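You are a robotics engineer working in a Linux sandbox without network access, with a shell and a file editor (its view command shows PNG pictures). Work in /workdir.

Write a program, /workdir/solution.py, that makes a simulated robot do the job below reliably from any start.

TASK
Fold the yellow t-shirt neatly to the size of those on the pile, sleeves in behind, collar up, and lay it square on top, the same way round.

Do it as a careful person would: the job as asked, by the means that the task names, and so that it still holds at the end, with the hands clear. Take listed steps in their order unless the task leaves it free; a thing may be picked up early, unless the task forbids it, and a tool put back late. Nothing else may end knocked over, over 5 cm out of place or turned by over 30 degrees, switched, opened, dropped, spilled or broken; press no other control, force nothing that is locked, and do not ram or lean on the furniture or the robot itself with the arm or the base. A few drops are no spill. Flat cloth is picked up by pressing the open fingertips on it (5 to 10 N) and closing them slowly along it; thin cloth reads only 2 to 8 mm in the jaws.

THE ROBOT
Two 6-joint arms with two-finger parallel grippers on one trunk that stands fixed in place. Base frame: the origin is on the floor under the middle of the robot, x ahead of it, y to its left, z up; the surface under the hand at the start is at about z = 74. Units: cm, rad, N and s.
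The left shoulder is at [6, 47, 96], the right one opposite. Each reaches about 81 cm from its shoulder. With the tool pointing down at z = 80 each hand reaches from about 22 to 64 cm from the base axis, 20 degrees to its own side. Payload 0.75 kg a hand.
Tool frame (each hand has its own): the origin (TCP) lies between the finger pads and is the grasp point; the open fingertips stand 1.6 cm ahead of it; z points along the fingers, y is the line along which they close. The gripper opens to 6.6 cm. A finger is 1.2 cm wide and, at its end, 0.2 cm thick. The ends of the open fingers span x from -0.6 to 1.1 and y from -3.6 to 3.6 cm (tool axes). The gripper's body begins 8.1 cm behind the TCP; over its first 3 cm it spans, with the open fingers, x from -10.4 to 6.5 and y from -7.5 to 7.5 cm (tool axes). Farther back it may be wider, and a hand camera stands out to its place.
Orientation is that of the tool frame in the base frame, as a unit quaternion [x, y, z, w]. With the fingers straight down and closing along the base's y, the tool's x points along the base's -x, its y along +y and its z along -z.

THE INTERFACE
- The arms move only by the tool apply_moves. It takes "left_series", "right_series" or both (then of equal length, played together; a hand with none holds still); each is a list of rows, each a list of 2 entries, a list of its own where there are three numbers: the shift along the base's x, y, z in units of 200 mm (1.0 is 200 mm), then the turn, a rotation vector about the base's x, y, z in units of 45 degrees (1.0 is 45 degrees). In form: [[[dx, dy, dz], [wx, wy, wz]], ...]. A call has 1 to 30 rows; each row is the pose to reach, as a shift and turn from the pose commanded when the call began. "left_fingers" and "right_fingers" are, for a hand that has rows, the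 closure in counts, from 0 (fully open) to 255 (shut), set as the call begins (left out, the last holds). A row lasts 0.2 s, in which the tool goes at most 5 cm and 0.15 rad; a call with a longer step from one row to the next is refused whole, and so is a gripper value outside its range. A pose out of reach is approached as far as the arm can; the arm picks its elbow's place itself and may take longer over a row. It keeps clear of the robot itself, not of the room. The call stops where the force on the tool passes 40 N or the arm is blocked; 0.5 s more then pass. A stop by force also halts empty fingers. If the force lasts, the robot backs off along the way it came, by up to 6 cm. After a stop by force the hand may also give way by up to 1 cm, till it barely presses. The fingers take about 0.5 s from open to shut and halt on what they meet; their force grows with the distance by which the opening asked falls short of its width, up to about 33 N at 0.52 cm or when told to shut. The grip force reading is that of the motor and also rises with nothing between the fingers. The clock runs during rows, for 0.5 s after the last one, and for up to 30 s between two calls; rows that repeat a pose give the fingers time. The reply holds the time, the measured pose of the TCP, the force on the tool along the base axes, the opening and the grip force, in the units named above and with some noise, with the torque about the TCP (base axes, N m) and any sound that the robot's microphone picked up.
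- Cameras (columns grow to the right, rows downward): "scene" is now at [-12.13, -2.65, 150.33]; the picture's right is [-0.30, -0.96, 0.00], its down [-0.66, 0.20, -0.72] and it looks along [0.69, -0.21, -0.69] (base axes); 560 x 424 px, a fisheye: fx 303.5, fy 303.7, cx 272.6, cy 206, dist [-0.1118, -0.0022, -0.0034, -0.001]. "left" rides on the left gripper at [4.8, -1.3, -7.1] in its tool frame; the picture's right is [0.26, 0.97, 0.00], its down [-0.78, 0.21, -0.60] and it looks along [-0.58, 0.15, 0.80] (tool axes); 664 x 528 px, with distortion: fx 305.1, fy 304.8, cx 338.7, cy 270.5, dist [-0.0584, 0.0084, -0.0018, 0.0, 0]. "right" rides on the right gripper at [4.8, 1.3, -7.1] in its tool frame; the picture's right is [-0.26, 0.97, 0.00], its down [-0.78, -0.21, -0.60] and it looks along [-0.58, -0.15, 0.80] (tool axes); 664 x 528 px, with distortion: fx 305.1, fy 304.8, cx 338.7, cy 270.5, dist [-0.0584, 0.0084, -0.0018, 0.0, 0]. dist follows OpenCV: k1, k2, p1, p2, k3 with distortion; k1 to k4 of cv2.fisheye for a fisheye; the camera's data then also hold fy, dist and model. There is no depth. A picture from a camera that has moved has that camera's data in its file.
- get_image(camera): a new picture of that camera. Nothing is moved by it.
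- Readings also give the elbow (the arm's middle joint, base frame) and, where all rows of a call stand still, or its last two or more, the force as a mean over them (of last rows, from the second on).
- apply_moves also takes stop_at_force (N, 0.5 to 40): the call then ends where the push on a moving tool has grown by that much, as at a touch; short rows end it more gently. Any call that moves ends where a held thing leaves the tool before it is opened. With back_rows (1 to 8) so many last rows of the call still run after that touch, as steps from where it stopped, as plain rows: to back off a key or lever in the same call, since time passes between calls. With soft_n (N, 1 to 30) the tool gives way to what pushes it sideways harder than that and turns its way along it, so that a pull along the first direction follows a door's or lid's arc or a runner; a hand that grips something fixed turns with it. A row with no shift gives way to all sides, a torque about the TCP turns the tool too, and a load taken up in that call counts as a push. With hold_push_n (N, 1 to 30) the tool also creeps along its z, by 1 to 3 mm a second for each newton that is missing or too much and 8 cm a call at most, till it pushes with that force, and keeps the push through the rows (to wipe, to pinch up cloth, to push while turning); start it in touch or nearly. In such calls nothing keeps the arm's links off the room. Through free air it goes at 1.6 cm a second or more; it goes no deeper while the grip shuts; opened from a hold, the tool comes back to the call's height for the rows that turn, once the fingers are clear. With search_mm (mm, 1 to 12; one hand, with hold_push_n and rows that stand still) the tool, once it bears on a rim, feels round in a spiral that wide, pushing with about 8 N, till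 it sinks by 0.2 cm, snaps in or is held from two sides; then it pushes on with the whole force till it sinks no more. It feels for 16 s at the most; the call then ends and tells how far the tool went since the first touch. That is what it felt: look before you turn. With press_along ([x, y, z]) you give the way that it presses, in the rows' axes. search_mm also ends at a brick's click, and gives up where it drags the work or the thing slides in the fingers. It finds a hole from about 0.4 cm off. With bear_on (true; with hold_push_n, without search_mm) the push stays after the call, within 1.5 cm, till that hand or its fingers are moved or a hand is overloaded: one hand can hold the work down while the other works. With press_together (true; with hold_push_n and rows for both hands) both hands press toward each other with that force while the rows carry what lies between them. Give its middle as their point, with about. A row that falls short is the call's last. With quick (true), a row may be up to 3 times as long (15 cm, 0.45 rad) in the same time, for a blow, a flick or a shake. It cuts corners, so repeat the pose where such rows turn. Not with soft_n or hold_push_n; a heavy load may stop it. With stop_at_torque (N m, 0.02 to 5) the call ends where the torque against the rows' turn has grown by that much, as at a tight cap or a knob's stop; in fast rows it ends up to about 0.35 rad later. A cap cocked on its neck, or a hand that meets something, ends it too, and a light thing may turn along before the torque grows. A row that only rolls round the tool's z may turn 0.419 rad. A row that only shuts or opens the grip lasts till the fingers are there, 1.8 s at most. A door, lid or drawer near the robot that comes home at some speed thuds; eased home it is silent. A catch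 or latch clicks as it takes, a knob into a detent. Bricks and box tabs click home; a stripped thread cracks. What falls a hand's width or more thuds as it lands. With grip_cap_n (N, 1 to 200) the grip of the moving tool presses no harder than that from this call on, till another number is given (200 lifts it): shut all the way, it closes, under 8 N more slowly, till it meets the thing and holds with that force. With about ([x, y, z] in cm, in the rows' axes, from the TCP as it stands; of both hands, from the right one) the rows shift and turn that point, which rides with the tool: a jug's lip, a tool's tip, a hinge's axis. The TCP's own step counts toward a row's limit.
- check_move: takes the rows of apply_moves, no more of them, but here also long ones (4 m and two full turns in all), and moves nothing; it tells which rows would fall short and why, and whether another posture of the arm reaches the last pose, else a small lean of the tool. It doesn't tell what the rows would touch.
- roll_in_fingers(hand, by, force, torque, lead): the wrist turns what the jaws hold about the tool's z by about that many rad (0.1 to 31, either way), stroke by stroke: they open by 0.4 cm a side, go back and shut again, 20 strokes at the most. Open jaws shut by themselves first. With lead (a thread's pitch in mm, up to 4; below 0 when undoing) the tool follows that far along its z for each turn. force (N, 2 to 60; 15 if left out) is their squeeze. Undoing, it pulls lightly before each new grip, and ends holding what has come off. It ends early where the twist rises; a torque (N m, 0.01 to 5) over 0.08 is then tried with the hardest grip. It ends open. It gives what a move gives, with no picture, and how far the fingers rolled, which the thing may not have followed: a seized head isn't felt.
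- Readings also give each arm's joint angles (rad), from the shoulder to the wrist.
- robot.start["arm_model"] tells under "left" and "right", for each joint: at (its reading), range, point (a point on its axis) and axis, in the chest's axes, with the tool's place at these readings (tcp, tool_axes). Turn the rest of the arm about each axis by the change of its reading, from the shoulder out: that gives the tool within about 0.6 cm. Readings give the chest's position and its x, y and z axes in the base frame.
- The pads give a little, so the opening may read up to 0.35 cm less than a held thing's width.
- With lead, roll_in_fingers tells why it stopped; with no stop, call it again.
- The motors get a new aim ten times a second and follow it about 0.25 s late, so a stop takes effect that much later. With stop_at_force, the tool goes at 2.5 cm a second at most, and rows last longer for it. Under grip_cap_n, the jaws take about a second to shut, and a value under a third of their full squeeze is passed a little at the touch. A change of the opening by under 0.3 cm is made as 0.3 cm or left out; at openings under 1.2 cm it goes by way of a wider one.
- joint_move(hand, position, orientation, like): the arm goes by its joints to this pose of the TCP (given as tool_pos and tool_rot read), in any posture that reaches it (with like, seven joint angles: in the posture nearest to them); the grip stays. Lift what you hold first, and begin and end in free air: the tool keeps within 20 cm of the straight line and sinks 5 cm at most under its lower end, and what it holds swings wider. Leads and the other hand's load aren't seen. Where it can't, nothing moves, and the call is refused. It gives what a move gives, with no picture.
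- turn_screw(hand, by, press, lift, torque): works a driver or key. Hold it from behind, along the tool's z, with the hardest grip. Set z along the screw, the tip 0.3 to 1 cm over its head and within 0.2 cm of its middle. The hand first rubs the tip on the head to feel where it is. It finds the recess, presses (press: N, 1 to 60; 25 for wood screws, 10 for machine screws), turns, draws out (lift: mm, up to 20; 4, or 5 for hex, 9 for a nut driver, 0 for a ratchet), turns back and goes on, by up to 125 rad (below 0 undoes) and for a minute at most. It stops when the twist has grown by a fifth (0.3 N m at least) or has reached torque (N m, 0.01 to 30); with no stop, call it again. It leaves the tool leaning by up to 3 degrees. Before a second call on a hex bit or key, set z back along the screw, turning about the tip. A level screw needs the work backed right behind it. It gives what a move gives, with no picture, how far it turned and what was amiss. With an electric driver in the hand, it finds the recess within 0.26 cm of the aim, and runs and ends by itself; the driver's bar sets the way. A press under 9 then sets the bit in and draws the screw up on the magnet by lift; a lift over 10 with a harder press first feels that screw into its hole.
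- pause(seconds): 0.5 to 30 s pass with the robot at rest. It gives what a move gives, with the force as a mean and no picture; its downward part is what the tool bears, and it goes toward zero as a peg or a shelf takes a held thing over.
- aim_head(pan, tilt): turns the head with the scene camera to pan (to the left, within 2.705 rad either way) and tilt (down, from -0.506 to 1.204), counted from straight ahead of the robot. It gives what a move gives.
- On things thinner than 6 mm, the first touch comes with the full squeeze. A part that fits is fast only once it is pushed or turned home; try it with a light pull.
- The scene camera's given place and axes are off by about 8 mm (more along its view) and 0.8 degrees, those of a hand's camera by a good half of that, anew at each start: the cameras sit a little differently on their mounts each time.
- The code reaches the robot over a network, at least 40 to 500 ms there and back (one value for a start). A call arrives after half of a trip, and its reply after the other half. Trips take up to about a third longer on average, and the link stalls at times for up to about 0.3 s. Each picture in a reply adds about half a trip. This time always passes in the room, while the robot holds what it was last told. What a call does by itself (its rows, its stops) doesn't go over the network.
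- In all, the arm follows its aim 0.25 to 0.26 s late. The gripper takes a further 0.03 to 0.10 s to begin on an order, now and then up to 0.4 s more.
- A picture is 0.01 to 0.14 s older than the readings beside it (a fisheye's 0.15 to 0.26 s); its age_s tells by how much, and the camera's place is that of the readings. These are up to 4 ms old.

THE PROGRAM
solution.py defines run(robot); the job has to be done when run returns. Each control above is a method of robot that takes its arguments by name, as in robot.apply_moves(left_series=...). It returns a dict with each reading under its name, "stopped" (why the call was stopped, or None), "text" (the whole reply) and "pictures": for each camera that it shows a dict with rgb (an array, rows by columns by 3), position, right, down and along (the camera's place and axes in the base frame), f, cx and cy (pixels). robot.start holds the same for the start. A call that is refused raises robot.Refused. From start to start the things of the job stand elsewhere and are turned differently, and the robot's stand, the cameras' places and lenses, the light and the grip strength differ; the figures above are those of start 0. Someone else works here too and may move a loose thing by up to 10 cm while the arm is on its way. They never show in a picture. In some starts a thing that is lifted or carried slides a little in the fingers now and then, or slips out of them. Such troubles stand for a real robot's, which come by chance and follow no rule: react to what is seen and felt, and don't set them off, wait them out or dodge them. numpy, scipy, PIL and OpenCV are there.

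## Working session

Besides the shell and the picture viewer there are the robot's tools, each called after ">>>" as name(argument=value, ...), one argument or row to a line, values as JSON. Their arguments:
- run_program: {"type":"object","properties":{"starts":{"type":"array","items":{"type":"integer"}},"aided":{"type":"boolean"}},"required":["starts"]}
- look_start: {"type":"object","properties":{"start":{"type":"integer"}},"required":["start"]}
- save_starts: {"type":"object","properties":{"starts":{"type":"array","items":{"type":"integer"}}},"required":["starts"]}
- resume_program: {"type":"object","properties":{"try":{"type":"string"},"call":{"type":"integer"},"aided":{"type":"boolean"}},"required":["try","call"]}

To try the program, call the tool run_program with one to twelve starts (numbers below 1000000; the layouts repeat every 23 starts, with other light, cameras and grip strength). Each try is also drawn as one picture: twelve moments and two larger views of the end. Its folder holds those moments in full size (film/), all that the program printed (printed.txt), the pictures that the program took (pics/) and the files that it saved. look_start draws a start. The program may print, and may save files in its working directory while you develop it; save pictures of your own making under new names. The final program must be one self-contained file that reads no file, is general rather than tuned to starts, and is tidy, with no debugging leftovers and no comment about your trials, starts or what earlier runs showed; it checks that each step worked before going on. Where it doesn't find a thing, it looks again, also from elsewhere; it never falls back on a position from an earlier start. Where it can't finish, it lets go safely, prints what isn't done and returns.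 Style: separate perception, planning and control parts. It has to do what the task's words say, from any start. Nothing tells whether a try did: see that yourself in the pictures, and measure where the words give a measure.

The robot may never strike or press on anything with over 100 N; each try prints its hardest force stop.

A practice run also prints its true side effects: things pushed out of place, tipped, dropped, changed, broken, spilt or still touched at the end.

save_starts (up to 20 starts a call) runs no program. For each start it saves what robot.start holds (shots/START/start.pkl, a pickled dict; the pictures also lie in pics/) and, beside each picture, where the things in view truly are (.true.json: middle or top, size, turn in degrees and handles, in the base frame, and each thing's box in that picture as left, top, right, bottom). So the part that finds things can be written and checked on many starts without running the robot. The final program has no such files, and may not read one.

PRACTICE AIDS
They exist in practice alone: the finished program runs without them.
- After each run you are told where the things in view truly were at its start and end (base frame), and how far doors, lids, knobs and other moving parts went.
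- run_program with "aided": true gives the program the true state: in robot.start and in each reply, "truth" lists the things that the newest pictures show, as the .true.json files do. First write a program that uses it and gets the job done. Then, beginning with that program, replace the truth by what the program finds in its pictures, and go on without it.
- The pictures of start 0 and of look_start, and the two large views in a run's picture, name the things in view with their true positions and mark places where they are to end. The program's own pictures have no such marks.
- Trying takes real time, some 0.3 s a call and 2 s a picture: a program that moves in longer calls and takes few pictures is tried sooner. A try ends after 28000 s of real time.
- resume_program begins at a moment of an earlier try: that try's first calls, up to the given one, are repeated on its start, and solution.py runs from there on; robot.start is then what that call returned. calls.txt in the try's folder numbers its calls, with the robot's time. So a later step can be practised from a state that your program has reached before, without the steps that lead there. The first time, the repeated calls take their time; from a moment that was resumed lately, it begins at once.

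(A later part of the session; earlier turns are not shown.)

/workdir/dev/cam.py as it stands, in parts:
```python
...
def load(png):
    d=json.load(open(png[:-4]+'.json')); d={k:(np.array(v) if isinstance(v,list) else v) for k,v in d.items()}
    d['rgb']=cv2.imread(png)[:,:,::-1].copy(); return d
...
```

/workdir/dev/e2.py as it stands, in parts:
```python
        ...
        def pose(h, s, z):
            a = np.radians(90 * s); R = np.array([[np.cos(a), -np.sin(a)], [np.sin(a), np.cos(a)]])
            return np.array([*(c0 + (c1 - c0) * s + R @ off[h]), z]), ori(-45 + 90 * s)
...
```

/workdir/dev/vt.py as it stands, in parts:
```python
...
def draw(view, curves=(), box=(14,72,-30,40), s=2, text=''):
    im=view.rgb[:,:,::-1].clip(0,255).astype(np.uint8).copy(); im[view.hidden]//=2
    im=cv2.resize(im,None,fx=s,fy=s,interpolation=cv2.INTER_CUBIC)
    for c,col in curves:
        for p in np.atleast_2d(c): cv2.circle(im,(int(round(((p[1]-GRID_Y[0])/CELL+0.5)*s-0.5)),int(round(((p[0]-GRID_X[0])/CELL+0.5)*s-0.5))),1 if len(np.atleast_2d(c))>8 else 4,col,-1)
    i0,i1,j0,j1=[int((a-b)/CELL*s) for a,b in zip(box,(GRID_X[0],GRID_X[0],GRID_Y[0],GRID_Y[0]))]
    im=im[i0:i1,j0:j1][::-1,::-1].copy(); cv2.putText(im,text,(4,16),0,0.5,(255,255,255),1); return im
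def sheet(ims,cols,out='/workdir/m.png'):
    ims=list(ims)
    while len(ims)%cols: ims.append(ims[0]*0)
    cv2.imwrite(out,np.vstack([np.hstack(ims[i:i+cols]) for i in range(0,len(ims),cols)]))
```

```bash
cd /workdir/dev && cat vt.py v3.py cam.py om.py mont.py; ls ../runs | tail -30; ls ../runs/018_start* | head -40
```

```text
import sys, json, glob, time
sys.path.insert(0,'/workdir/dev')
import cam as CAM
exec(open('/workdir/src/a_head.py').read()); exec(open('/workdir/src/b_see.py').read())
np.set_printoptions(precision=2, suppress=True, linewidth=200)
def draw(view, curves=(), box=(14,72,-30,40), s=2, text=''):
    im=view.rgb[:,:,::-1].clip(0,255).astype(np.uint8).copy(); im[view.hidden]//=2
    im=cv2.resize(im,None,fx=s,fy=s,interpolation=cv2.INTER_CUBIC)
    for c,col in curves:
        for p in np.atleast_2d(c): cv2.circle(im,(int(round(((p[1]-GRID_Y[0])/CELL+0.5)*s-0.5)),int(round(((p[0]-GRID_X[0])/CELL+0.5)*s-0.5))),1 if len(np.atleast_2d(c))>8 else 4,col,-1)
    i0,i1,j0,j1=[int((a-b)/CELL*s) for a,b in zip(box,(GRID_X[0],GRID_X[0],GRID_Y[0],GRID_Y[0]))]
    im=im[i0:i1,j0:j1][::-1,::-1].copy(); cv2.putText(im,text,(4,16),0,0.5,(255,255,255),1); return im
def sheet(ims,cols,out='/workdir/m.png'):
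    ims=list(ims)
    while len(ims)%cols: ims.append(ims[0]*0)
    cv2.imwrite(out,np.vstack([np.hstack(ims[i:i+cols]) for i in range(0,len(ims),cols)]))
from vt import *
def calib(pic,t):
    v=TopView(Camera(pic)); fr,q=find_spread_shirt(v)
    c=np.array(t['own_corners'])[:,:2]; tf=Frame((c[0]+c[1])/2,bearing(c[1]-c[0])-90).moved(LENGTH)
    o=shirt_outline(); o=o[v.sample(v.hidden,fr.at(*o.T))<0.5]
    def res(x):
        cam=Camera(pic,x*[.8,.8,.8,.014,.014,.014]); P=np.c_[tf.at(*o.T),np.full(len(o),74.55)]
        # where the uncorrected camera would put these points
        uv=cam.pixel(P); W=CAM.onplane(pic,uv,v.z)[:,:2]
        return np.r_[v.sample(v.depth,W)/0.8,x]
    x=np.zeros(6)
    for fs in (3,0.7):
        x=optimize.least_squares(res,x,jac=lambda x: np.array([(res(x+d)-res(x-d))/0.1 for d in 0.05*np.eye(6)]).T,loss='soft_l1',f_scale=fs).x
    return x*[.8,.8,.8,.014,.014,.014],q
if __name__=='__main__':
    import pickle,os
    out={}
    for d in sorted(os.listdir('/workdir/shots'),key=int):
        f=glob.glob(f'/workdir/shots/{d}/pics/*scene.png')[0]; T=json.load(open(f[:-4]+'.true.json'))['things']
        out[int(d)]=(f,T,*calib(CAM.load(f),T[0]))
    pickle.dump(out,open('calib.pkl','wb'))
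    print(np.std([o[2] for o in out.values()],0)*[1,1,1,57,57,57],np.mean([o[2] for o in out.values()],0)*[1,1,1,57,57,57])
    ims=[]
    for z in (75.0,77.5):
      acc=[]
      for s,(f,T,x,q) in out.items():
        p=max(T[1:],key=lambda t:t['centre'][2]); fr=Frame(p['centre'][:2],p['yaw']+90)
        cam=Camera(CAM.load(f),x); U,V=np.meshgrid(np.arange(15,-15,-0.05),np.arange(15,-15,-0.05),indexing='ij')
        rgb=cam.colours(np.dstack([fr.at(U,V),np.full(U.shape,z)]))
        if (rgb.sum(-1)<90).mean()<0.02: acc.append(rgb)
      im=np.median(acc,0)[:,:,::-1].astype(np.uint8).copy(); print(len(acc))
      for k in range(-14,15,2):
        for l in range(-14,15,2): cv2.circle(im,(300-l*20,300-k*20),2 if (k%10 or l%10) else 4,(255,255,255),-1)
      ims.append(im)
    # table extents
    for s in (0,11):
        im=CAM.ortho(CAM.load(out[s][0]),74.15,(5,105),(-90,70),6)[:600]; ims.append(im)
    a=np.hstack(ims[:2]); b=np.hstack(ims[2:]); a=np.pad(a,((0,0),(0,b.shape[1]-a.shape[1]),(0,0)))
    cv2.imwrite('/workdir/m.png',np.vstack([a,b]))
import numpy as np, cv2, json, pickle
def load(png):
    d=json.load(open(png[:-4]+'.json')); d={k:(np.array(v) if isinstance(v,list) else v) for k,v in d.items()}
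    d['rgb']=cv2.imread(png)[:,:,::-1].copy(); return d
def project(c,P):
    P=np.asarray(P,float); D=P-c['position']
    x,y,z=D@c['right'],D@c['down'],D@c['along']
    k=c['dist']
    if c['model']=='fisheye':
        r=np.hypot(x,y)+1e-9; t=np.arctan2(r,z); td=t*(1+k[0]*t**2+k[1]*t**4+k[2]*t**6+k[3]*t**8)
        a,b=x/r*td,y/r*td; ok=t<1.2
    else:
        ok=z>0.5; z=np.where(ok,z,1); x=x/z;y=y/z; r2=x*x+y*y; ok&=r2<3.0
        g=1+k[0]*r2+k[1]*r2**2+k[4]*r2**3
        a=x*g+2*k[2]*x*y+k[3]*(r2+2*x*x); b=y*g+k[2]*(r2+2*y*y)+2*k[3]*x*y
    uv=np.stack([c['f']*a+c['cx'],c['fy']*b+c['cy']],-1); uv[~ok]=-1e4
    return uv
def ray(c,uv):
    uv=np.asarray(uv,float).reshape(-1,1,2); K=np.array([[c['f'],0,c['cx']],[0,c['fy'],c['cy']],[0,0,1]])
    n=(cv2.fisheye.undistortPoints(uv,K,np.array(c['dist'],float)) if c['model']=='fisheye' else cv2.undistortPoints(uv,K,np.array(c['dist'],float))).reshape(-1,2)
    return n[:,:1]*c['right']+n[:,1:]*c['down']+c['along']
def onplane(c,uv,z):
    d=ray(c,uv); return c['position']+d*((z-c['position'][2])/d[:,2:])
def ortho(c,z=74.3,xr=(10,80),yr=(-62,48),s=10,grid=True):
    xs=np.arange(xr[1],xr[0],-1/s); ys=np.arange(yr[1],yr[0],-1/s)
    X,Y=np.meshgrid(xs,ys,indexing='ij'); uv=project(c,np.stack([X,Y,np.full_like(X,z)],-1)).astype(np.float32)
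    im=cv2.remap(c['rgb'][:,:,::-1].copy(),uv[...,0],uv[...,1],cv2.INTER_CUBIC)
    if grid:
        for x in range(int(np.ceil(xr[0]/5)*5),int(xr[1])+1,5):
            for y in range(int(np.ceil(yr[0]/5)*5),int(yr[1])+1,5):
                cv2.circle(im,(int(round((yr[1]-y)*s)),int(round((xr[1]-x)*s))),1,(255,255,255),-1)
            if x%10==0: cv2.putText(im,str(x),(2,int((xr[1]-x)*s)+4),0,0.4,(255,255,255),1)
        for y in range(int(np.ceil(yr[0]/10)*10),int(yr[1])+1,10): cv2.putText(im,str(y),(int((yr[1]-y)*s)-8,12),0,0.4,(255,255,255),1)
    return im
"""om.py cols scale xr0 xr1 yr0 yr1 z files... : ortho montage"""
import sys, cv2, numpy as np, os
sys.path.insert(0,'/workdir/dev'); from cam import *
a=sys.argv; cols=int(a[1]); s=float(a[2]); xr=(float(a[3]),float(a[4])); yr=(float(a[5]),float(a[6])); z=float(a[7])
ims=[]
for f in a[8:]:
    im=ortho(load(f),z,xr,yr,s); cv2.putText(im,f.split('start')[1].replace('/pics/',' ')[:-4],(25,im.shape[0]-6),0,0.5,(0,0,255),2); ims.append(im)
while len(ims)%cols: ims.append(np.zeros_like(ims[0]))
cv2.imwrite('/workdir/m.png',np.vstack([np.hstack(ims[i:i+cols]) for i in range(0,len(ims),cols)]))
import sys, cv2, numpy as np, glob, os
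def mont(files, out, cols=3, w=560):
    ims=[]
    for f in files:
        im=cv2.imread(f); h=int(w*0.795)
        s=min(w/im.shape[1],h/im.shape[0]); im=cv2.resize(im,None,fx=s,fy=s,interpolation=cv2.INTER_AREA)
        c=np.zeros((h,w,3),np.uint8); c[:im.shape[0],:im.shape[1]]=im
        cv2.putText(c,os.path.basename(f)[:-4],(5,18),0,0.6,(0,0,255),2); ims.append(c)
    while len(ims)%cols: ims.append(np.zeros_like(ims[0]))
    cv2.imwrite(out,np.vstack([np.hstack(ims[i:i+cols]) for i in range(0,len(ims),cols)]))
if __name__=='__main__':
    mont(sys.argv[3:], '/workdir/m.png', int(sys.argv[1]), int(sys.argv[2]))
012_start75
012_start98
013_start121
013_start144
013_start167
013_start190
013_start213
013_start236
013_start259
013_start29
013_start52
013_start6
013_start75
013_start98
014_start121
015_start121
016_start121
017_start6
018_start0
018_start1
018_start11
018_start12
018_start13
018_start2
018_start20
018_start21
018_start5
018_start7
018_start8
018_start9
../runs/018_start0:
calls.txt
film
film.png
log.txt
pics
printed.txt
solution.py

../runs/018_start1:
calls.txt
film
film.png
log.txt
pics
printed.txt
solution.py

../runs/018_start11:
calls.txt
film
film.png
log.txt
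pics
printed.txt
solution.py

../runs/018_start12:
calls.txt
film
film.png
log.txt
pics
printed.txt
solution.py

../runs/018_start13:
calls.txt
film
film.png
```

```bash
cd /workdir/dev && cat ../runs/018_start0/log.txt; cat ../runs/018_start0/printed.txt; ls ../runs/018_start0/pics; python om.py 4 5 14 80 -35 45 74.5 ../runs/018_start{0,13}/pics/*scene.png
```

```text
variant 0
[6] above l [32.6  2.5 74.7] err [-0.5  0.5 -0.1] rot [ 1.  2. -0.] lean 2 Fz 1.5 w 4.99
[6] above r [ 32.6 -24.4  74.6] err [-0.5 -0.4 -0.2] rot [-0.  2. -0.] lean 2 Fz 2.4 w 4.99
[8] press l [33.2  2.  74.2] err [0. 0. 0.] rot [-0. -0. -0.] lean 0 Fz 12.1 w 5.01
[8] press r [ 33.  -24.1  74.1] err [0. 0. 0.] rot [0. 0. 0.] lean 0 Fz 14.6 w 4.94
[10] closed l [33.1  2.  74.1] err [0. 0. 0.] rot [ 0. -0. -0.] lean 0 Fz 8.0 w 0.42
[10] closed r [ 33.  -24.   74.1] err [0. 0. 0.] rot [-0. -0.  0.] lean 0 Fz 10.1 w 0.35
[15] hang l [ 22.1  19.1 111.9] err [ 0.3 -0.5  0.7] rot [-0. -0. -0.] lean 15 Fz 2.9 w 0.4
[15] hang r [ 19.5  -6.1 111.2] err [0.4 0.5 0.1] rot [-1. -1.  0.] lean 16 Fz 2.8 w 0.34
[21] laid l [59.3 15.8 74.6] err [-0.9  0.2 -1.4] rot [-0.  2.  1.] lean 9 Fz 2.1 w 0.4
[21] laid r [ 56.6 -10.9  75.1] err [-0.9 -0.3 -0.9] rot [1. 2. 0.] lean 11 Fz 0.2 w 0.34
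   TRUTH [42.5, 3.7, 74.4] [[57.4, -11.4, 75.4], [59.6, 17.3, 75.7], [34.7, 22.7, 74.1], [30.0, -10.9, 75.8]] [24.8, 4.5, 74.1] 76.6 0.91
[34] above l [28.2 -3.3 74.1] err [-0.2  0.9 -0.8] rot [ 2. -1.  0.] lean 9 Fz 5.8 w 5.01
[34] above r [52.6 -5.4 74.6] err [-0.3 -0.1 -0.2] rot [-0.  0.  1.] lean 22 Fz 9.9 w 4.98
[36] press l [28.2 -4.  74.1] err [0. 0. 0.] rot [1. 0. 0.] lean 8 Fz 5.7 w 5.02
[36] press r [52.7 -5.4 74.7] err [0. 0. 0.] rot [0. 1. 0.] lean 21 Fz 7.7 w 4.98
[38] closed l [28.5 -4.3 74.1] err [0. 0. 0.] rot [-1. -1. -0.] lean 9 Fz 10.0 w 0.43
[38] closed r [52.8 -5.4 74.5] err [0. 0. 0.] rot [ 0. -0. -0.] lean 22 Fz 12.4 w 0.34
[51] hang l [ 54.9  -9.5 105.7] err [-0.  -0.5 -0.4] rot [3. 2. 0.] lean 59 Fz -0.7 w 0.42
[51] hang r [ 32.1 -18.1 106.6] err [0.1 0.1 0.4] rot [-2.  1. -0.] lean 9 Fz 2.1 w 0.3
   TRUTH [42.3, -14.4, 96.1] [[24.4, -18.1, 103.2], [31.0, -15.8, 82.1], [52.3, -9.2, 77.7], [48.8, -10.3, 94.3]] [56.8, -8.1, 101.2] 108.0 0.17
[60] laid l [55.4 21.4 75.5] err [-0.7  0.6  0.2] rot [-1.  1.  0.] lean 2 Fz -1.6 w 0.4
[60] laid r [31.3 17.5 74.6] err [-0.2 -0.7 -0.8] rot [-1. -0. -0.] lean 33 Fz 5.2 w 0.3
   TRUTH [44.0, 9.4, 74.7] [[23.7, 17.4, 75.6], [29.9, 0.4, 74.6], [55.1, -8.3, 74.1], [50.2, 10.5, 74.1]] [60.2, 14.9, 74.2] 77.1 0.72
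beta -1.0464348392777778 fold A from neck 6.4471303322163465 2.091310196445493
[73] above l [55.6  6.8 73.8] err [-0.4  0.3 -1. ] rot [ 0.  1. -0.] lean 25 Fz 4.4 w 4.99
[73] above r [31.7  6.5 74.4] err [ 0.2 -0.4 -0.5] rot [-1. -1.  0.] lean 17 Fz 7.8 w 4.98
[74] press l [56.   6.5 73.8] err [0. 0. 0.] rot [-0.  0. -0.] lean 26 Fz 5.3 w 4.99
[74] press r [31.6  6.7 74.3] err [0. 0. 0.] rot [-1. -0. -0.] lean 16 Fz 5.7 w 4.99
[77] closed l [56.2  6.2 73.8] err [0. 0. 0.] rot [-0. -1. -0.] lean 27 Fz 9.0 w 0.43
[77] closed r [31.5  7.1 74.3] err [0. 0. 0.] rot [ 1. -0.  0.] lean 16 Fz 8.4 w 0.45
[80] up l [56.1 20.3 87.3] err [-0.2 -0.  -0.9] rot [0. 2. 1.] lean 24 Fz -1.8 w 0.43
[80] up r [31.6 16.7 83.2] err [-0.2 -0.5 -1.4] rot [-2.  1.  0.] lean 31 Fz -1.7 w 0.43
   TRUTH [45.2, 17.1, 79.8] [[24.7, 15.8, 75.9], [32.6, 14.7, 75.9], [57.6, 15.3, 76.8], [50.1, 9.3, 74.1]] [60.9, 19.0, 80.1] 89.5 0.27
[84] down l [55.8  7.2 75.5] err [-0.2  0.4  0.5] rot [ 0. -1. -1.] lean 27 Fz 2.7 w 0.43
[84] down r [31.4  7.1 75.7] err [-0.2 -0.1  0.7] rot [ 1. -0.  0.] lean 16 Fz -1.9 w 0.43
STOP left hand out of reach, approached as far as the arm can: row 1 (row 1: the arm would meet the other arm; short by 0.4 cm and 0.017 rad)
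STOP left hand out of reach, approached as far as the arm can: row 1 (row 1: the arm would meet the other arm; short by 1.5 cm and 0.017 rad)
STOP right hand out of reach, approached as far as the arm can: row 3 (row 3: the arm would meet the other arm; short by 1.2 cm and 0.0 rad)
   TRUTH [44.5, 11.3, 75.1] [[23.6, 16.3, 75.9], [34.0, 13.6, 75.4], [57.7, 12.0, 74.1], [49.8, 8.9, 74.1]] [60.8, 12.9, 74.2] 77.6 0.48
[94] above l [42.  20.2 77.9] err [ 0.1 -0.1  2.7] rot [ 4. -0.  2.] lean 20 Fz 1.7 w 5.02
[94] above r [41.5  6.  76.8] err [-0.1 -0.2  1.6] rot [-0.  5.  0.] lean 24 Fz 1.5 w 5.02
[96] press l [41.9 20.3 74.9] err [0. 0. 0.] rot [-1.  0.  0.] lean 25 Fz 18.0 w 4.98
[96] press r [41.8  6.2 74.1] err [0. 0. 0.] rot [ 0. -0. -0.] lean 24 Fz 3.6 w 5.02
STOP stopped in row 2 (left hand): the force on the tool passed its limit at 46 N (the readings are from after the stop); the commanded pose is now the measured one
[97] closed l [40.4 20.4 74.7] err [0. 0. 0.] rot [0. 0. 0.] lean 23 Fz 30.3 w 2.14
[97] closed r [41.8  6.3 74. ] err [0. 0. 0.] rot [0. 0. 0.] lean 24 Fz -0.4 w 1.25
clock: 97.2
left_tool_pos: [40.49, 20.99, 76.19]
left_tool_rot: [0.711, 0.674, -0.15, 0.135]
left_ft_force: [-17.3, 15.0, 30.3]
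left_moment: [0.43, 0.84, -0.03]
left_gripper_width: 2.14
left_gripper_force: 9.6
left_joint angles: [0.476, 0.564, 0.0, 1.915, 0.686, 0.611, -1.707]
left_elbow: [24.68, 37.31, 118.19]
right_tool_pos: [41.77, 5.6, 75.42]
right_tool_rot: [-0.686, 0.697, 0.146, 0.151]
right_ft_force: [2.3, 2.8, -0.4]
right_moment: [-0.03, 0.03, 0.04]
right_gripper_width: 1.25
right_gripper_force: 0.0
right_joint angles: [0.895, 1.072, 0.0, 0.892, 0.332, 0.862, -0.836]
right_elbow: [24.19, -24.2, 105.09]
left joints allow a turn about the tool's z of: [1.222, -4.712]
right joints allow a turn about the tool's z of: [3.84, -2.094]
chest position: [-0.05, 0.02, 95.99]
chest axes: [[1.0, 0.0, 0.0007], [0.0, 1.0, -0.0001], [-0.0007, 0.0001, 1.0]]
head pan, tilt: [0.0, 0.901]
stops so f
[100] closed again l [40.1 20.4 75.1] err [-0.3 -0.   0.3] rot [ 0. -1. -1.] lean 23 Fz 2.2 w 0.0
[100] closed again r [41.8  6.3 74. ] err [-0.  0.  0.] rot [0. 0. 0.] lean 24 Fz -0.1 w 0.35
MISS ['left']
[105] press l [42.5 20.1 74.9] err [0. 0. 0.] rot [-0. -1.  0.] lean 24 Fz 19.1 w 5.66
STOP stopped in row 5 (left hand): the held thing left the tool; the commanded pose is now the measured one
[107] closed l [41.7 20.3 74.7] err [0. 0. 0.] rot [0. 0. 0.] lean 23 Fz 0.0 w 0.0
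clock: 106.9
left_tool_pos: [41.77, 20.97, 76.19]
left_tool_rot: [0.697, 0.689, -0.15, 0.134]
left_ft_force: [0.3, 0.4, 0.0]
left_mean force: [-11.01, 6.34, 14.62]
left_moment: [0.04, 0.01, -0.01]
left_gripper_width: 0.0
left_gripper_force: 23.2
left_joint angles: [0.464, 0.585, 0.0, 1.869, 0.663, 0.632, -1.651]
left_elbow: [25.3, 37.4, 117.7]
right_tool_pos: [41.74, 5.6, 75.42]
right_tool_rot: [-0.686, 0.697, 0.146, 0.151]
right_ft_force: [0.8, 2.3, 1.2]
right_mean force: [1.79, 2.85, 0.39]
right_moment: [-0.07, 0.08, 0.04]
right_gripper_width: 0.35
right_gripper_force: 7.6
right_joint angles: [0.895, 1.072, 0.0, 0.894, 0.335, 0.862, -0.838]
right_elbow: [24.2, -24.22, 105.21]
left joints allow a turn about the tool's z of: [1.396, -4.712]
chest position: [-0.0, 0.0, 96.01]
chest axes: [[1.0, 0.0, 0.0], [0.0, 1.0, 0.0], [0.0, 0.0, 1.0]]
head pan, tilt: [0.0, 0.901]
stops so far: 1, the 
[109] closed again l [41.7 20.3 74.7] err [-0. -0.  0.] rot [-0.  0. -0.] lean 23 Fz 0.2 w 0.0
MISS ['left']
[114] press l [41.7 20.2 74.9] err [0. 0. 0.] rot [-1.  0.  0.] lean 25 Fz 20.5 w 5.6
STOP stopped in row 6 (left hand): the held thing left the tool; the commanded pose is now the measured one
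[116] closed l [41.  20.4 74.7] err [0. 0. 0.] rot [0. 0. 0.] lean 23 Fz 0.2 w 0.0
clock: 116.2
left_tool_pos: [41.05, 21.02, 76.16]
left_tool_rot: [0.701, 0.685, -0.149, 0.131]
left_ft_force: [-0.2, 0.4, 0.2]
left_mean force: [-11.22, 6.16, 15.64]
left_moment: [0.02, -0.15, 0.02]
left_gripper_width: 0.0
left_gripper_force: 25.4
left_joint angles: [0.473, 0.574, 0.0, 1.892, 0.661, 0.623, -1.655]
left_elbow: [24.99, 37.29, 118.0]
right_tool_pos: [41.73, 5.6, 75.42]
right_tool_rot: [-0.685, 0.697, 0.146, 0.151]
right_ft_force: [0.5, 1.6, 0.3]
right_mean force: [0.76, 1.08, 0.31]
right_moment: [-0.01, 0.0, 0.02]
right_gripper_width: 0.35
right_gripper_force: 7.5
right_joint angles: [0.895, 1.07, 0.0, 0.895, 0.335, 0.86, -0.838]
right_elbow: [24.2, -24.22, 105.21]
left joints allow a turn about the tool's z of: [1.396, -4.712]
chest position: [-0.0, 0.0, 96.01]
chest axes: [[1.0, 0.0, 0.0], [0.0, 1.0, 0.0], [0.0, 0.0, 1.0]]
head pan, tilt: [0.0, 0.901]
stops so far: 1, the
[118] closed again l [41.  20.4 74.7] err [-0. -0. -0.] rot [ 0.  0. -0.] lean 23 Fz -0.2 w 0.0
MISS ['left']
Traceback (most recent call last):
  File "solution.py", line 311, in run
    try: job(robot)
         ~~~^^^^^^^
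  File "solution.py", line 383, in job
    pinch(b, g, 5, level=TABLE + 0.3)
    ~~~~~^^^^^^^^^^^^^^^^^^^^^^^^^^^^
  File "solution.py", line 278, in pinch
    assert False
           ^^^^^
AssertionError

000_left.json
000_left.png
000_right.json
000_right.png
000_scene.json
000_scene.png
002_scene.json
002_scene.png
015_scene.json
015_scene.png
025_scene.json
025_scene.png
033_scene.json
033_scene.png
040_scene.json
040_scene.png
046_scene.json
046_scene.png
```

View /workdir/m.png

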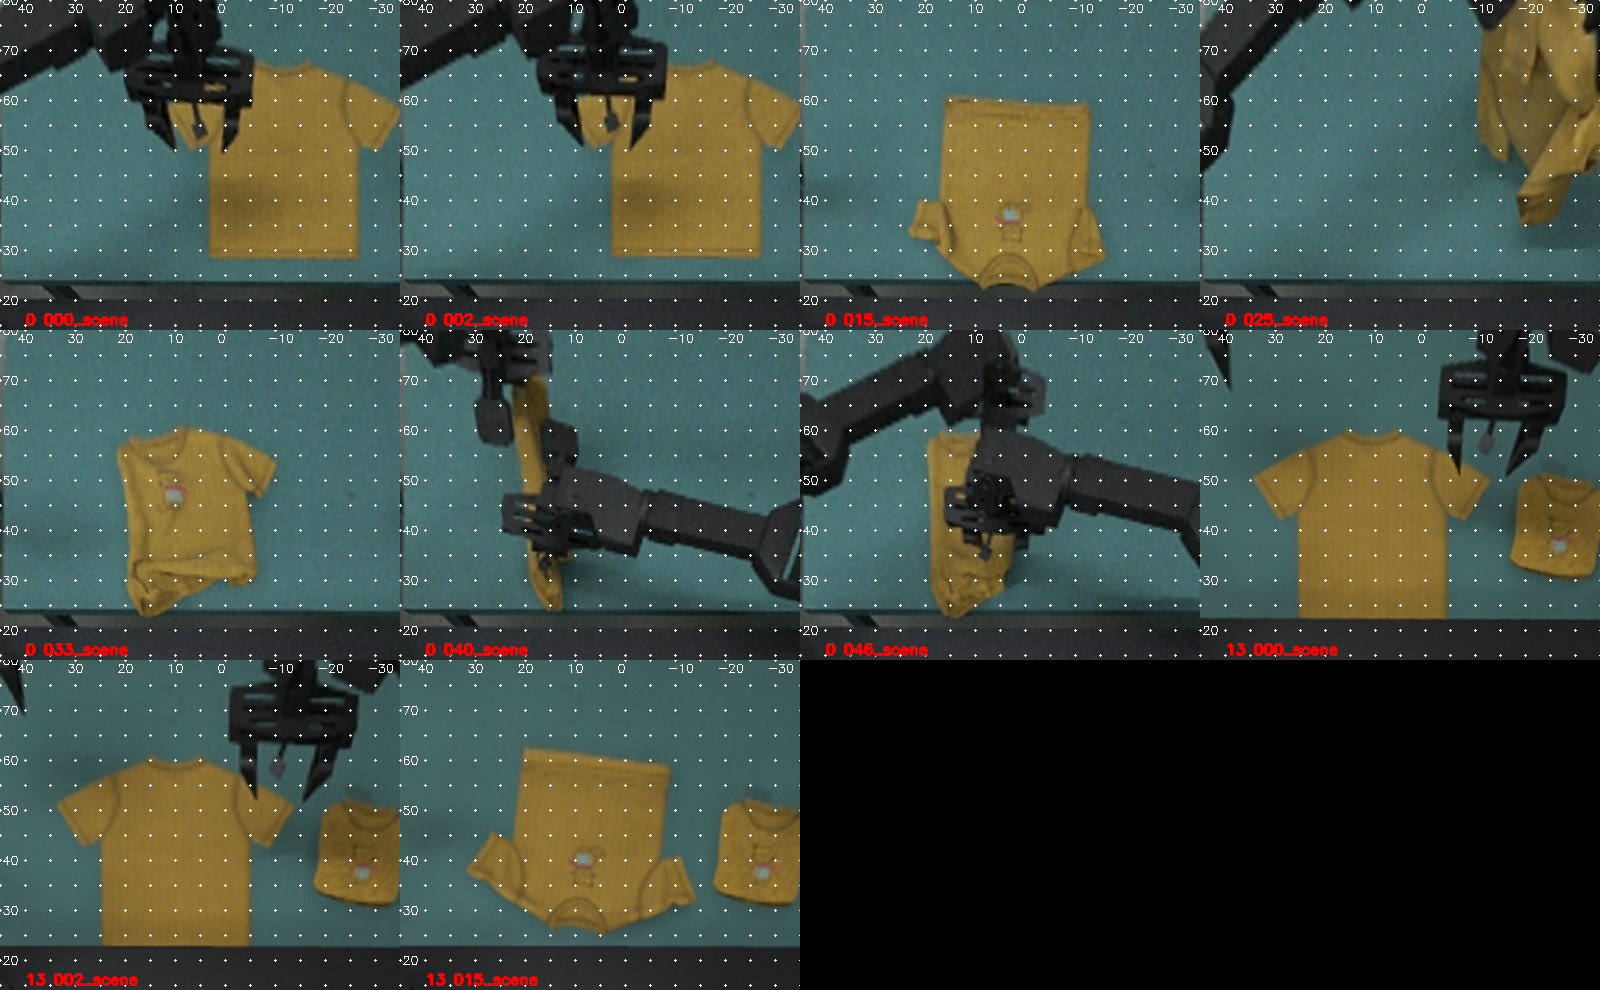

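View /workdir/start0/pics/000_scene.png

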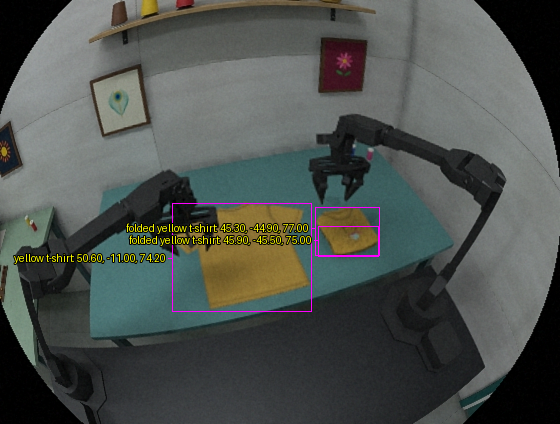

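```bash
cd /workdir/dev && wc -l e*.py && sed -n '/^def job/,$p' e7.py | cut -c1-220 && echo ------- && sed -n '/^def job/,$p' e8.py | cut -c1-220; ls ../runs | cut -c1-3 | uniq -c
```

```text
   27 e1.py
   37 e2.py
   24 e3.py
   37 e4.py
   14 e5.py
   71 e6.py
  111 e7.py
  123 e8.py
  144 e9.py
  588 total
-------
def job(robot):
    b = Rig(robot); v = key(robot, KEYS); log('variant', v)
    robot.aim_head(pan=0.0, tilt=0.9)
    shirt, pile = truth(robot)
    c = np.array(shirt['own_corners'])[:, :2]; o = (c[0] + c[1]) / 2; ev = (c[1] - c[0]) / np.linalg.norm(c[1] - c[0]); eu = np.array([ev[1], -ev[0]])
    P = lambda u, w: o + u * eu + w * ev
    S = {'left': 1, 'right': -1}
    fv = v % 3
    u0, v0, yw = 3.0, (13.0, 13.6, 12)[fv], 90
    g = {h: grip_pose(b, h, P(u0, s * v0), bearing(eu) - s * yw, slack=0) for h, s in S.items()}
    pinch(b, g, 5)
    half = v0 + (0.3, 0, -0.3)[fv]
    a = -8; e = unit(a); n = unit(a + 90); land = np.array([24.0, 5.0]); L = 35.5 - u0
    def line(m, z, lean, a=a):
        return {h: Pose(xyz(m + s * half * unit(a + 90), z), attitude(a - s * yw, lean * unit(a))) for h, s in S.items()}
    def go(*ls, **kw): b.through({h: [l[h] for l in ls] for h in S}, **kw)
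    go(line(P(u0 + 1, 0), 78, 0, bearing(eu)), line(P(u0 + 6, 0), 94, 10, bearing(eu)), line(land + e * 3, TABLE + L + 4, 15), line(land - e, TABLE + L + 4, 15), step=[2.5, 3.5, 3.5, 2]); b.show('hang')
    go(line(land + e * 2.5, TABLE + L - 2, 10), line(land + e * L / 2, TABLE + L / 2, 0), line(land + e * (L - 2.5), TABLE + 3, 0), line(land + e * L, TABLE + 1.5, 0), step=[2, 2.5, 2.5, 2]); b.show('laid')
    release(b, HANDS, e, far=2.5, op=3)
    shirt = aside(b)

    c = np.array(shirt['own_corners'])[:, :2]; neck = np.array(shirt['neck'][:2])
    e = (c[0] + c[1]) / 2 - neck; e /= np.linalg.norm(e); n = unit(bearing(e) + 90)
    Q = lambda d, w: neck + d * e + w * n
    a = bearing(e)
    ends = {'left': np.array([28.5, -9.0]), 'right': np.array([53.5, -9.0])}
    pts = {'left': Q(4.5, -9), 'right': Q(29.5, -9)}
    tuck(b, pts, ends, unit(-90), {'left': 13.5, 'right': 8}, {'left': a, 'right': a}, lean0={'left': 8})
    shirt = aside(b)
    neck = np.array(shirt['neck'][:2]); e, n = unit(0), unit(90)
    pts = {'right': Q(4.5, 9), 'left': Q(29.5, 9)}
    tuck(b, pts, {h: p + n * 0.5 for h, p in pts.items()}, n, {'right': 13.5, 'left': 8}, {'left': 0, 'right': 0}, lean0={'right': 8})
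    shirt = aside(b)
    neck = np.array(shirt['neck'][:2])
    cv = (v // 3) % 4
    h = 'right'
    if cv < 3:
        w = (6.5, 7.5, 6)[fv]
        pts = {'left': Q(19, w), 'right': Q(19, -w)}
        tuck(b, pts, {h: p + e * 1 for h, p in pts.items()}, e, {h: 19 for h in S}, {'left': 90, 'right': -90}, lean0={h: -20 for h in S}, level=TABLE + 0.3, zend=1.3, op=(5, 5, 4)[fv])
        shirt = aside(b)
        b.through({'left': [Pose([30, 5, 96], attitude(0, (-15, 0)))]}, width={'left': FULL}); b.pic('left')
        b.through({'left': [Pose([30, 34, 96], attitude(-20))]})
        neck = np.array(shirt['neck'][:2])
        mid = Q((16.5, 18.3, 20)[cv], 0)
    else:
        mid = Q(19, 0)
    pinch(b, {h: grip_pose(b, h, mid, 90, slack=10)}, 5, level=TABLE + 1); b.pic(h)
    b.through({h: [b.arm[h].goal.moved(-1, 0, 3), Pose(xyz(mid + [-12, -3], 98), attitude(90))]}, step=2); b.show('up', [h]); b.pic('scene')
    e = unit(pile['yaw'] + 90); pc = np.array(pile['centre'][:2]); py = bearing(e) - 90
    over = xyz(pc + e * 12, 100); st = b.arm[h].goal.p
    b.through({h: [Pose(st + (over - st) * k, attitude(90 + (py - 90) * k)) for k in (0.33, 0.67, 1)]}, step=3); b.show('over', [h]); b.pic('scene')
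    b.through({h: [Pose(xyz(pc + e * 9, 96), attitude(py)), Pose(xyz(pc + e * 1, 88.5), attitude(py)), Pose(xyz(pc - e * 8.5, 79.6), attitude(py))]}, step=1.5); b.show('laid', [h]); b.pic('scene'); b.pic(h)
    release(b, [h], -e, op=3)
    b.through({h: [Pose(xyz(pc - e * 8, 100), attitude(bearing(e), -e * 10))]}, width={h: FULL}); b.pic(h)
    aside(b)
      1 002
      1 004
      3 005
      3 006
      6 009
      1 010
      9 011
     12 012
     12 013
      1 014
      1 015
      1 016
      1 017
     12 018
```

```bash
cd /workdir/src && cat > a_head.py <<'EOF'
"""Folds a t-shirt that lies on its front and lays it on a pile of folded ones.

The shirt is turned face up by its hem. Each side is then pinched up along its
crease, so that side and sleeve hang free and are laid under; with the first
side the shirt is also swung round to the pile's way. The strip is picked up
across its middle, which folds it in half, and laid on the pile. As that takes
both hands, the pile is slid into their reach first and back to its place last.

Lengths are in cm and angles in degrees, in the base frame.
"""
import itertools

import cv2
import numpy as np
from scipy import ndimage, optimize
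from scipy.spatial.transform import Rotation as Rot

HANDS = ('left', 'right')
SIDE = {'left': 1, 'right': -1}
TABLE = 74.15
TIP = 1.6
OPEN = 6.6
DOWN = Rot.from_quat([0, 1, 0, 0])


class Trouble(Exception):
    """A step did not work."""


def unit(deg):
    return np.array([np.cos(np.radians(deg)), np.sin(np.radians(deg))])


def bearing(v):
    return np.degrees(np.arctan2(v[1], v[0]))


def wrap(deg):
    return (deg + 180) % 360 - 180


def xyz(xy, z):
    return np.array([xy[0], xy[1], z], float)


class Frame:
    """Axes in the table's plane: u runs towards the collar, v to the left of it."""

    def __init__(self, origin, heading):
        self.origin, self.heading = np.array(origin, float), float(heading)
        self.u = unit(heading)
        self.v = np.array([-self.u[1], self.u[0]])

    def at(self, u, v=0.0):
        return self.origin + np.multiply.outer(u, self.u) + np.multiply.outer(v, self.v)

    def local(self, points):
        return (np.asarray(points) - self.origin) @ np.array([self.u, self.v]).T

    def moved(self, u=0.0, v=0.0, turn=0.0):
        return Frame(self.at(u, v), self.heading + turn)

    def offset(self, other):
        """The u, v and turn that lead to the other frame."""
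        return np.r_[self.local(other.origin), wrap(other.heading - self.heading)]


class Pose:
    """The point between the fingertips. The fingers close along unit(yaw + 90) and point down, tilted towards lean."""

    def __init__(self, p, yaw, lean=(0, 0)):
        self.p, self.yaw, self.lean = np.array(p, float), float(yaw), np.array(lean, float)
        tilt = np.hypot(*self.lean) + 1e-9
        self.along = xyz(np.sin(np.radians(tilt)) * self.lean / tilt, -np.cos(np.radians(tilt)))
        self.tcp = self.p - TIP * self.along

    @staticmethod
    def lean_towards(way):
        return np.degrees(np.arctan2(np.hypot(way[0], way[1]), -way[2])) * unit(bearing(way))

    @classmethod
    def of_tool(cls, tcp, rotation):
        along = rotation.apply([0, 0, 1])
        unturned = cls(tcp + TIP * along, 0, cls.lean_towards(along))
        return cls(unturned.p, -np.degrees((unturned.rotation.inv() * rotation).as_rotvec()[2]), unturned.lean)

    @property
    def rotation(self):
        return Rot.from_rotvec(np.radians([self.lean[1], -self.lean[0], 0])) * Rot.from_rotvec([0, 0, np.radians(self.yaw)]) * DOWN

    def moved(self, xy=(0, 0), z=0.0):
        return Pose(self.p + xyz(xy, z), self.yaw, self.lean)

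    def at(self, z):
        return Pose(xyz(self.p, z), self.yaw, self.lean)

    def toward(self, other, share):
        return Pose(*(a + (b - a) * share for a, b in ((self.p, other.p), (self.yaw, other.yaw), (self.lean, other.lean))))
EOF
cat > b_see.py <<'EOF'


# ---------------------------------------------------------------- perception

# Half of the shirt's outline as (u, v), from the hem to the nape; u = 0 joins the collar's tips.
PATTERN = np.array([(-39.2, 0), (-39.2, 15), (-16.6, 15), (-17.4, 19), (-9.1, 23.8), (-2.7, 11.6), (0, 4.8), (-0.9, 2.8), (-1.2, 0)])
LENGTH, HALF_WIDTH = -PATTERN[0, 0], PATTERN[1, 1]
# Half of a folded shirt's outline, about its middle.
FOLDED = np.array([(-10.4, 0), (-10.1, 4.5), (-9, 7.6), (-7, 8.4), (7, 8.7), (8.9, 4.6), (8.6, 0)])
PILE_HEIGHT = 4.0
CELL = 0.25
GRID_X, GRID_Y = np.arange(14, 80, CELL), np.arange(-68, 50, CELL)


def outline_of(half, spacing=0.5):
    """Evenly spaced points round a symmetric shape."""
    corners = np.vstack([half, half[::-1] * [1, -1]])
    return np.vstack([np.linspace(a, b, int(np.linalg.norm(b - a) / spacing), endpoint=False) for a, b in zip(corners, corners[1:])])


def least_squares(misfit, start, step, **options):
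    """Fit with wide central differences, which ride over the grain of a picture."""
    def slopes(x):
        return np.array([(misfit(x + d) - misfit(x - d)) / (2 * step) for d in step * np.eye(len(x))]).T
    return optimize.least_squares(misfit, start, jac=slopes, ftol=1e-4, xtol=1e-4, **options)


class Camera:
    """The head's fisheye, with a correction of its place (cm) and of its axes (a rotation vector)."""

    def __init__(self, picture, correction=np.zeros(6)):
        self.picture = picture
        self.place = np.array(picture['position']) + correction[:3]
        self.axes = Rot.from_rotvec(correction[3:]).apply([picture[k] for k in ('right', 'down', 'along')])

    def pixel(self, points):
        p, k = self.picture, self.picture['dist']
        x, y, z = np.moveaxis((points - self.place) @ self.axes.T, -1, 0)
        r = np.hypot(x, y) + 1e-9
        t = np.arctan2(r, z)
        t = t * (1 + k[0] * t ** 2 + k[1] * t ** 4 + k[2] * t ** 6 + k[3] * t ** 8)
        return np.stack([p['f'] * x / r * t + p['cx'], p['fy'] * y / r * t + p['cy']], -1)

    def colours(self, pixels):
        pixels = pixels.astype(np.float32)
        return cv2.remap(self.picture['rgb'].astype(np.float32), pixels[..., 0], pixels[..., 1], cv2.INTER_LINEAR)


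def find_fingertip(camera, pose):
    """The pixel at which the dark, shut fingers end."""
    tip, root = camera.pixel(np.array([pose.p, pose.p - 3 * pose.along]))
    axes = Frame(tip, bearing(tip - root))
    u, v = np.meshgrid(np.arange(-24, 18, 0.25), np.arange(-18, 18, 0.25), indexing='ij')
    light = cv2.GaussianBlur(camera.colours(axes.at(u, v)).max(-1), (0, 0), 2)
    labels, count = ndimage.label(light < (np.percentile(light, 2) + np.percentile(light, 50)) / 2)
    if not count:
        return None
    finger = labels == 1 + np.bincount(labels[labels > 0] - 1).argmax()
    end = u[finger].max()
    return axes.at(end, v[finger & (u > end - 3)].mean())


def fit_correction(sightings):
    """The camera's correction that best explains where the fingertips were seen: (picture, point, pixel) each."""
    spread = np.array([0.9, 0.4, 0.8, 0.008, 0.008, 0.008])

    def misfit(x):
        return np.r_[np.ravel([Camera(picture, x * spread).pixel(point) - pixel for picture, point, pixel in sightings]) / 1.2, x]

    return least_squares(misfit, np.zeros(6), 0.05, loss='soft_l1', f_scale=1.5).x * spread


class TopView:
    """What a picture shows in the plane at height z: yellow cloth, and where the robot hides the view."""

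    def __init__(self, camera, z=TABLE + 0.4):
        self.camera, self.z = camera, z
        self.xy = np.stack(np.meshgrid(GRID_X, GRID_Y, indexing='ij'), -1)
        pixels = camera.pixel(np.dstack([self.xy, np.full(self.xy.shape[:2], z)]))
        self.rgb = cv2.GaussianBlur(camera.colours(pixels), (0, 0), 0.8)
        warmth, light = self.rgb[..., 0] - self.rgb[..., 2], self.rgb.sum(-1) + 1
        yellow, table = warmth > 0.2 * light + 10, warmth < -0.06 * light
        if yellow.sum() * CELL ** 2 < 50 or not table.any():
            raise Trouble('no yellow cloth is in view')
        self.yellow = warmth > (np.median(warmth[yellow]) + np.median(warmth[table])) / 2
        cloth = ndimage.binary_fill_holes(ndimage.binary_opening(self.yellow, iterations=2))
        dark = ~cloth & (light < 0.55 * np.median(light[table])) & (warmth > -0.07 * light)
        self.hidden = ndimage.binary_dilation(ndimage.binary_opening(dark, iterations=2), iterations=4)
        self.keep(cloth)

    def keep(self, cloth):
        self.cloth = cloth
        inside, outside = (cv2.distanceTransform(np.uint8(mask), cv2.DIST_L2, cv2.DIST_MASK_PRECISE) for mask in (cloth, ~cloth))
        self.depth = cv2.GaussianBlur(np.where(cloth, inside - 0.5, 0.5 - outside) * CELL, (0, 0), 1)

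    def sample(self, field, points):
        cells = np.moveaxis((points - [GRID_X[0], GRID_Y[0]]) / CELL, -1, 0)
        return ndimage.map_coordinates(field, cells, output=float, order=1, mode='nearest')

    def within(self, frame, polygon, margin=0.0):
        mask = np.zeros(self.cloth.shape, np.uint8)
        corners = np.int32(np.round((frame.at(*polygon.T) - [GRID_X[0], GRID_Y[0]]) / CELL)[:, ::-1])
        cv2.fillPoly(mask, [corners], 1)
        cv2.polylines(mask, [corners], True, 1, 1 + int(2 * margin / CELL))
        return mask > 0

    def leave_out(self, frame, polygon, margin):
        self.keep(self.cloth & ~self.within(frame, polygon, margin))

    def new_cloth(self, earlier):
        """The area (cm2) of cloth that lies where the earlier view showed bare table."""
        return np.sum(self.cloth & (earlier.depth < -1) & ~earlier.hidden) * CELL ** 2

    def fit(self, frame, outline):
        """The frame moved so that the outline lies on the cloth's edge, and the share of it that does."""
        for reach in (2.0, 0.5):
            seen = outline[self.sample(self.hidden, frame.at(*outline.T)) < 0.5]
            if len(seen) < 0.3 * len(outline):
                return frame, 0.0

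            def misfit(x):
                return np.r_[self.sample(self.depth, frame.moved(*x).at(*seen.T)), 0.05 * x]

            frame = frame.moved(*least_squares(misfit, np.zeros(3), 0.1, loss='cauchy', f_scale=reach).x)
        return frame, np.mean(np.abs(self.sample(self.depth, frame.at(*seen.T))) < 0.8)

    def edge(self, starts, direction, reach=30.0):
        """Median distance from the starts to the cloth's edge that way; nan if the edge is hidden."""
        steps = np.arange(0, reach, 0.1)
        lines = starts[:, None] + steps[:, None] * direction
        first = (self.sample(self.depth, lines) < 0).argmax(1)
        valid = (first > 0) & (self.sample(self.hidden, lines[np.arange(len(lines)), first]) < 0.5)
        return float(np.median(steps[first[valid]])) if valid.any() else np.nan

    def search(self, polygon, headings):
        """The frame in which the polygon covers most cloth and least bare table, with little cloth just round it."""
        votes = np.where(self.cloth, 1, np.where(self.hidden, 0, -1))[::4, ::4].astype(np.float32)
        middle = (polygon.max(0) + polygon.min(0)) / 2
        size, best = int(np.linalg.norm(polygon - middle, axis=1).max()) + 3, (-np.inf, None)
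        for heading in headings:
            stamp = np.zeros((2 * size + 1, 2 * size + 1), np.float32)
            cv2.fillPoly(stamp, [np.int32(np.round(Frame((size, size), heading).at(*(polygon - middle).T)[:, ::-1]))], 1)
            stamp = 2 * stamp - cv2.dilate(stamp, np.ones((5, 5)))
            score = cv2.filter2D(votes, -1, stamp, borderType=cv2.BORDER_CONSTANT) / np.abs(stamp).sum()
            i, j = np.unravel_index(score.argmax(), score.shape)
            if score[i, j] > best[0]:
                best = (score[i, j], Frame(self.xy[4 * i, 4 * j], heading).moved(*-middle))
        return best[1]


def find_shirt(view, headings, left=np.inf, right=np.inf, length=LENGTH):
    """Frame of a shirt that is folded under at these distances from its middle line and cut to this length."""
    outline = outline_of(PATTERN)
    shape = np.clip(outline, [-length, -right], [0, left])
    firm = (shape == outline).all(1)
    if length < LENGTH:
        firm &= (np.abs(outline[:, 1]) < 11) | (outline[:, 0] < -19)
    folds = (outline[:, 1] > left) | (outline[:, 1] < -right)
    frame, share = view.fit(view.search(shape, headings), shape[firm | (folds & (left + right < 2 * HALF_WIDTH))])
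    if share < 0.55:
        raise Trouble('the shirt does not lie as it should')
    return frame


def side_edges(view, frame, first, last):
    """How far the cloth reaches to the left and to the right of the frame's middle line, from u = first to last."""
    starts = frame.at(np.linspace(first, last, 9))
    return np.array([view.edge(starts, frame.v), view.edge(starts, -frame.v)])


def find_pile(view, near=None):
    """Frame of the pile. Without a last known one, its collar is at the end away from the print."""
    outline = outline_of(FOLDED)
    if near is not None:
        frame, share = view.fit(view.search(outline, near.heading + np.arange(-36, 37, 6)), outline)
    else:
        frame = view.search(outline, range(0, 180, 6))
        marks = view.within(frame, 0.75 * outline) & view.cloth
        paleness = view.rgb[..., 2][marks] / view.rgb[..., 0][marks]
        way = bearing(frame.origin - view.xy[marks][paleness > np.percentile(paleness, 98)].mean(0))
        frame, share = view.fit(frame.moved(turn=90 * np.round(wrap(way - frame.heading) / 90)), outline)
    if share < 0.5:
        raise Trouble('the pile is not in view')
    return frame
EOF
cd ../dev && cat > v4.py <<'EOF'
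from vt import *
import pickle
C=pickle.load(open('calib.pkl','rb')); ims=[]; E=[]
for s,(f,T,x,q) in C.items():
    t0=time.time()
    cam=Camera(CAM.load(f),x); v=TopView(cam)
    try:
        sh=find_shirt(v,range(-180,180,6))
        w=TopView(cam,TABLE+3.3); 
        w.keep(w.cloth & (w.sample(v.within(sh,outline_of(PATTERN),1.2), cam.place[:2]+(w.xy-cam.place[:2])*(cam.place[2]-v.z)/(cam.place[2]-w.z))<0.5))
        p=find_pile(w)
    except Trouble as e: print(s,e); continue
    tp=max(T[1:],key=lambda t:t['centre'][2]); tf=Frame(tp['centre'][:2],tp['yaw']+90)
    e=tf.offset(p); E.append(e)
    if s<25 or np.abs(e/[1,1,4]).max()>1: print(s,e,round(time.time()-t0,2))
    ims.append(draw(w,[(p.at(*outline_of(FOLDED).T),(0,0,255))],box=(16,66,-64,-10),s=1,text=str(s)))
print(np.median(E,0),np.std(E,0)); sheet(ims[:24],8)
EOF
python v4.py
```

```text
0 [-0.34  0.29 -0.21] 0.14
1 [-0.05  0.15  0.38] 0.14
2 [-0.03  0.23  0.45] 0.13
3 [-0.08  0.26  0.83] 0.14
4 [-0.18  0.18  0.84] 0.13
5 [-0.01  0.41  0.39] 0.13
6 [-0.25  0.15 -0.01] 0.13
7 [-0.22 -0.03 -0.03] 0.13
8 [-0.34  0.17 -0.75] 0.13
9 [-0.49 -0.23 -0.57] 0.13
10 [-0.26  0.26  0.7 ] 0.14
11 [-0.21  0.09  0.56] 0.13
12 [-0.13  0.26  0.62] 0.14
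13 [-0.4   0.05  0.15] 0.13
14 [-0.21  0.07  0.1 ] 0.13
15 [-0.27  0.03  0.64] 0.13
16 [-0.38  0.01  0.44] 0.13
17 [-1.33 -0.23  0.12] 0.13
18 [-0.12  0.37  0.93] 0.13
19 [-0.15  0.2   0.78] 0.13
20 [-0.21  0.26  0.97] 0.13
21 [-0.05  0.07  0.89] 0.13
22 [-0.04  0.35  1.29] 0.13
23 [-0.32  0.29 -0.27] 0.13
24 [-0.05  0.07  0.07] 0.12
[-0.24  0.08  0.39] [0.19 0.15 0.45]
```

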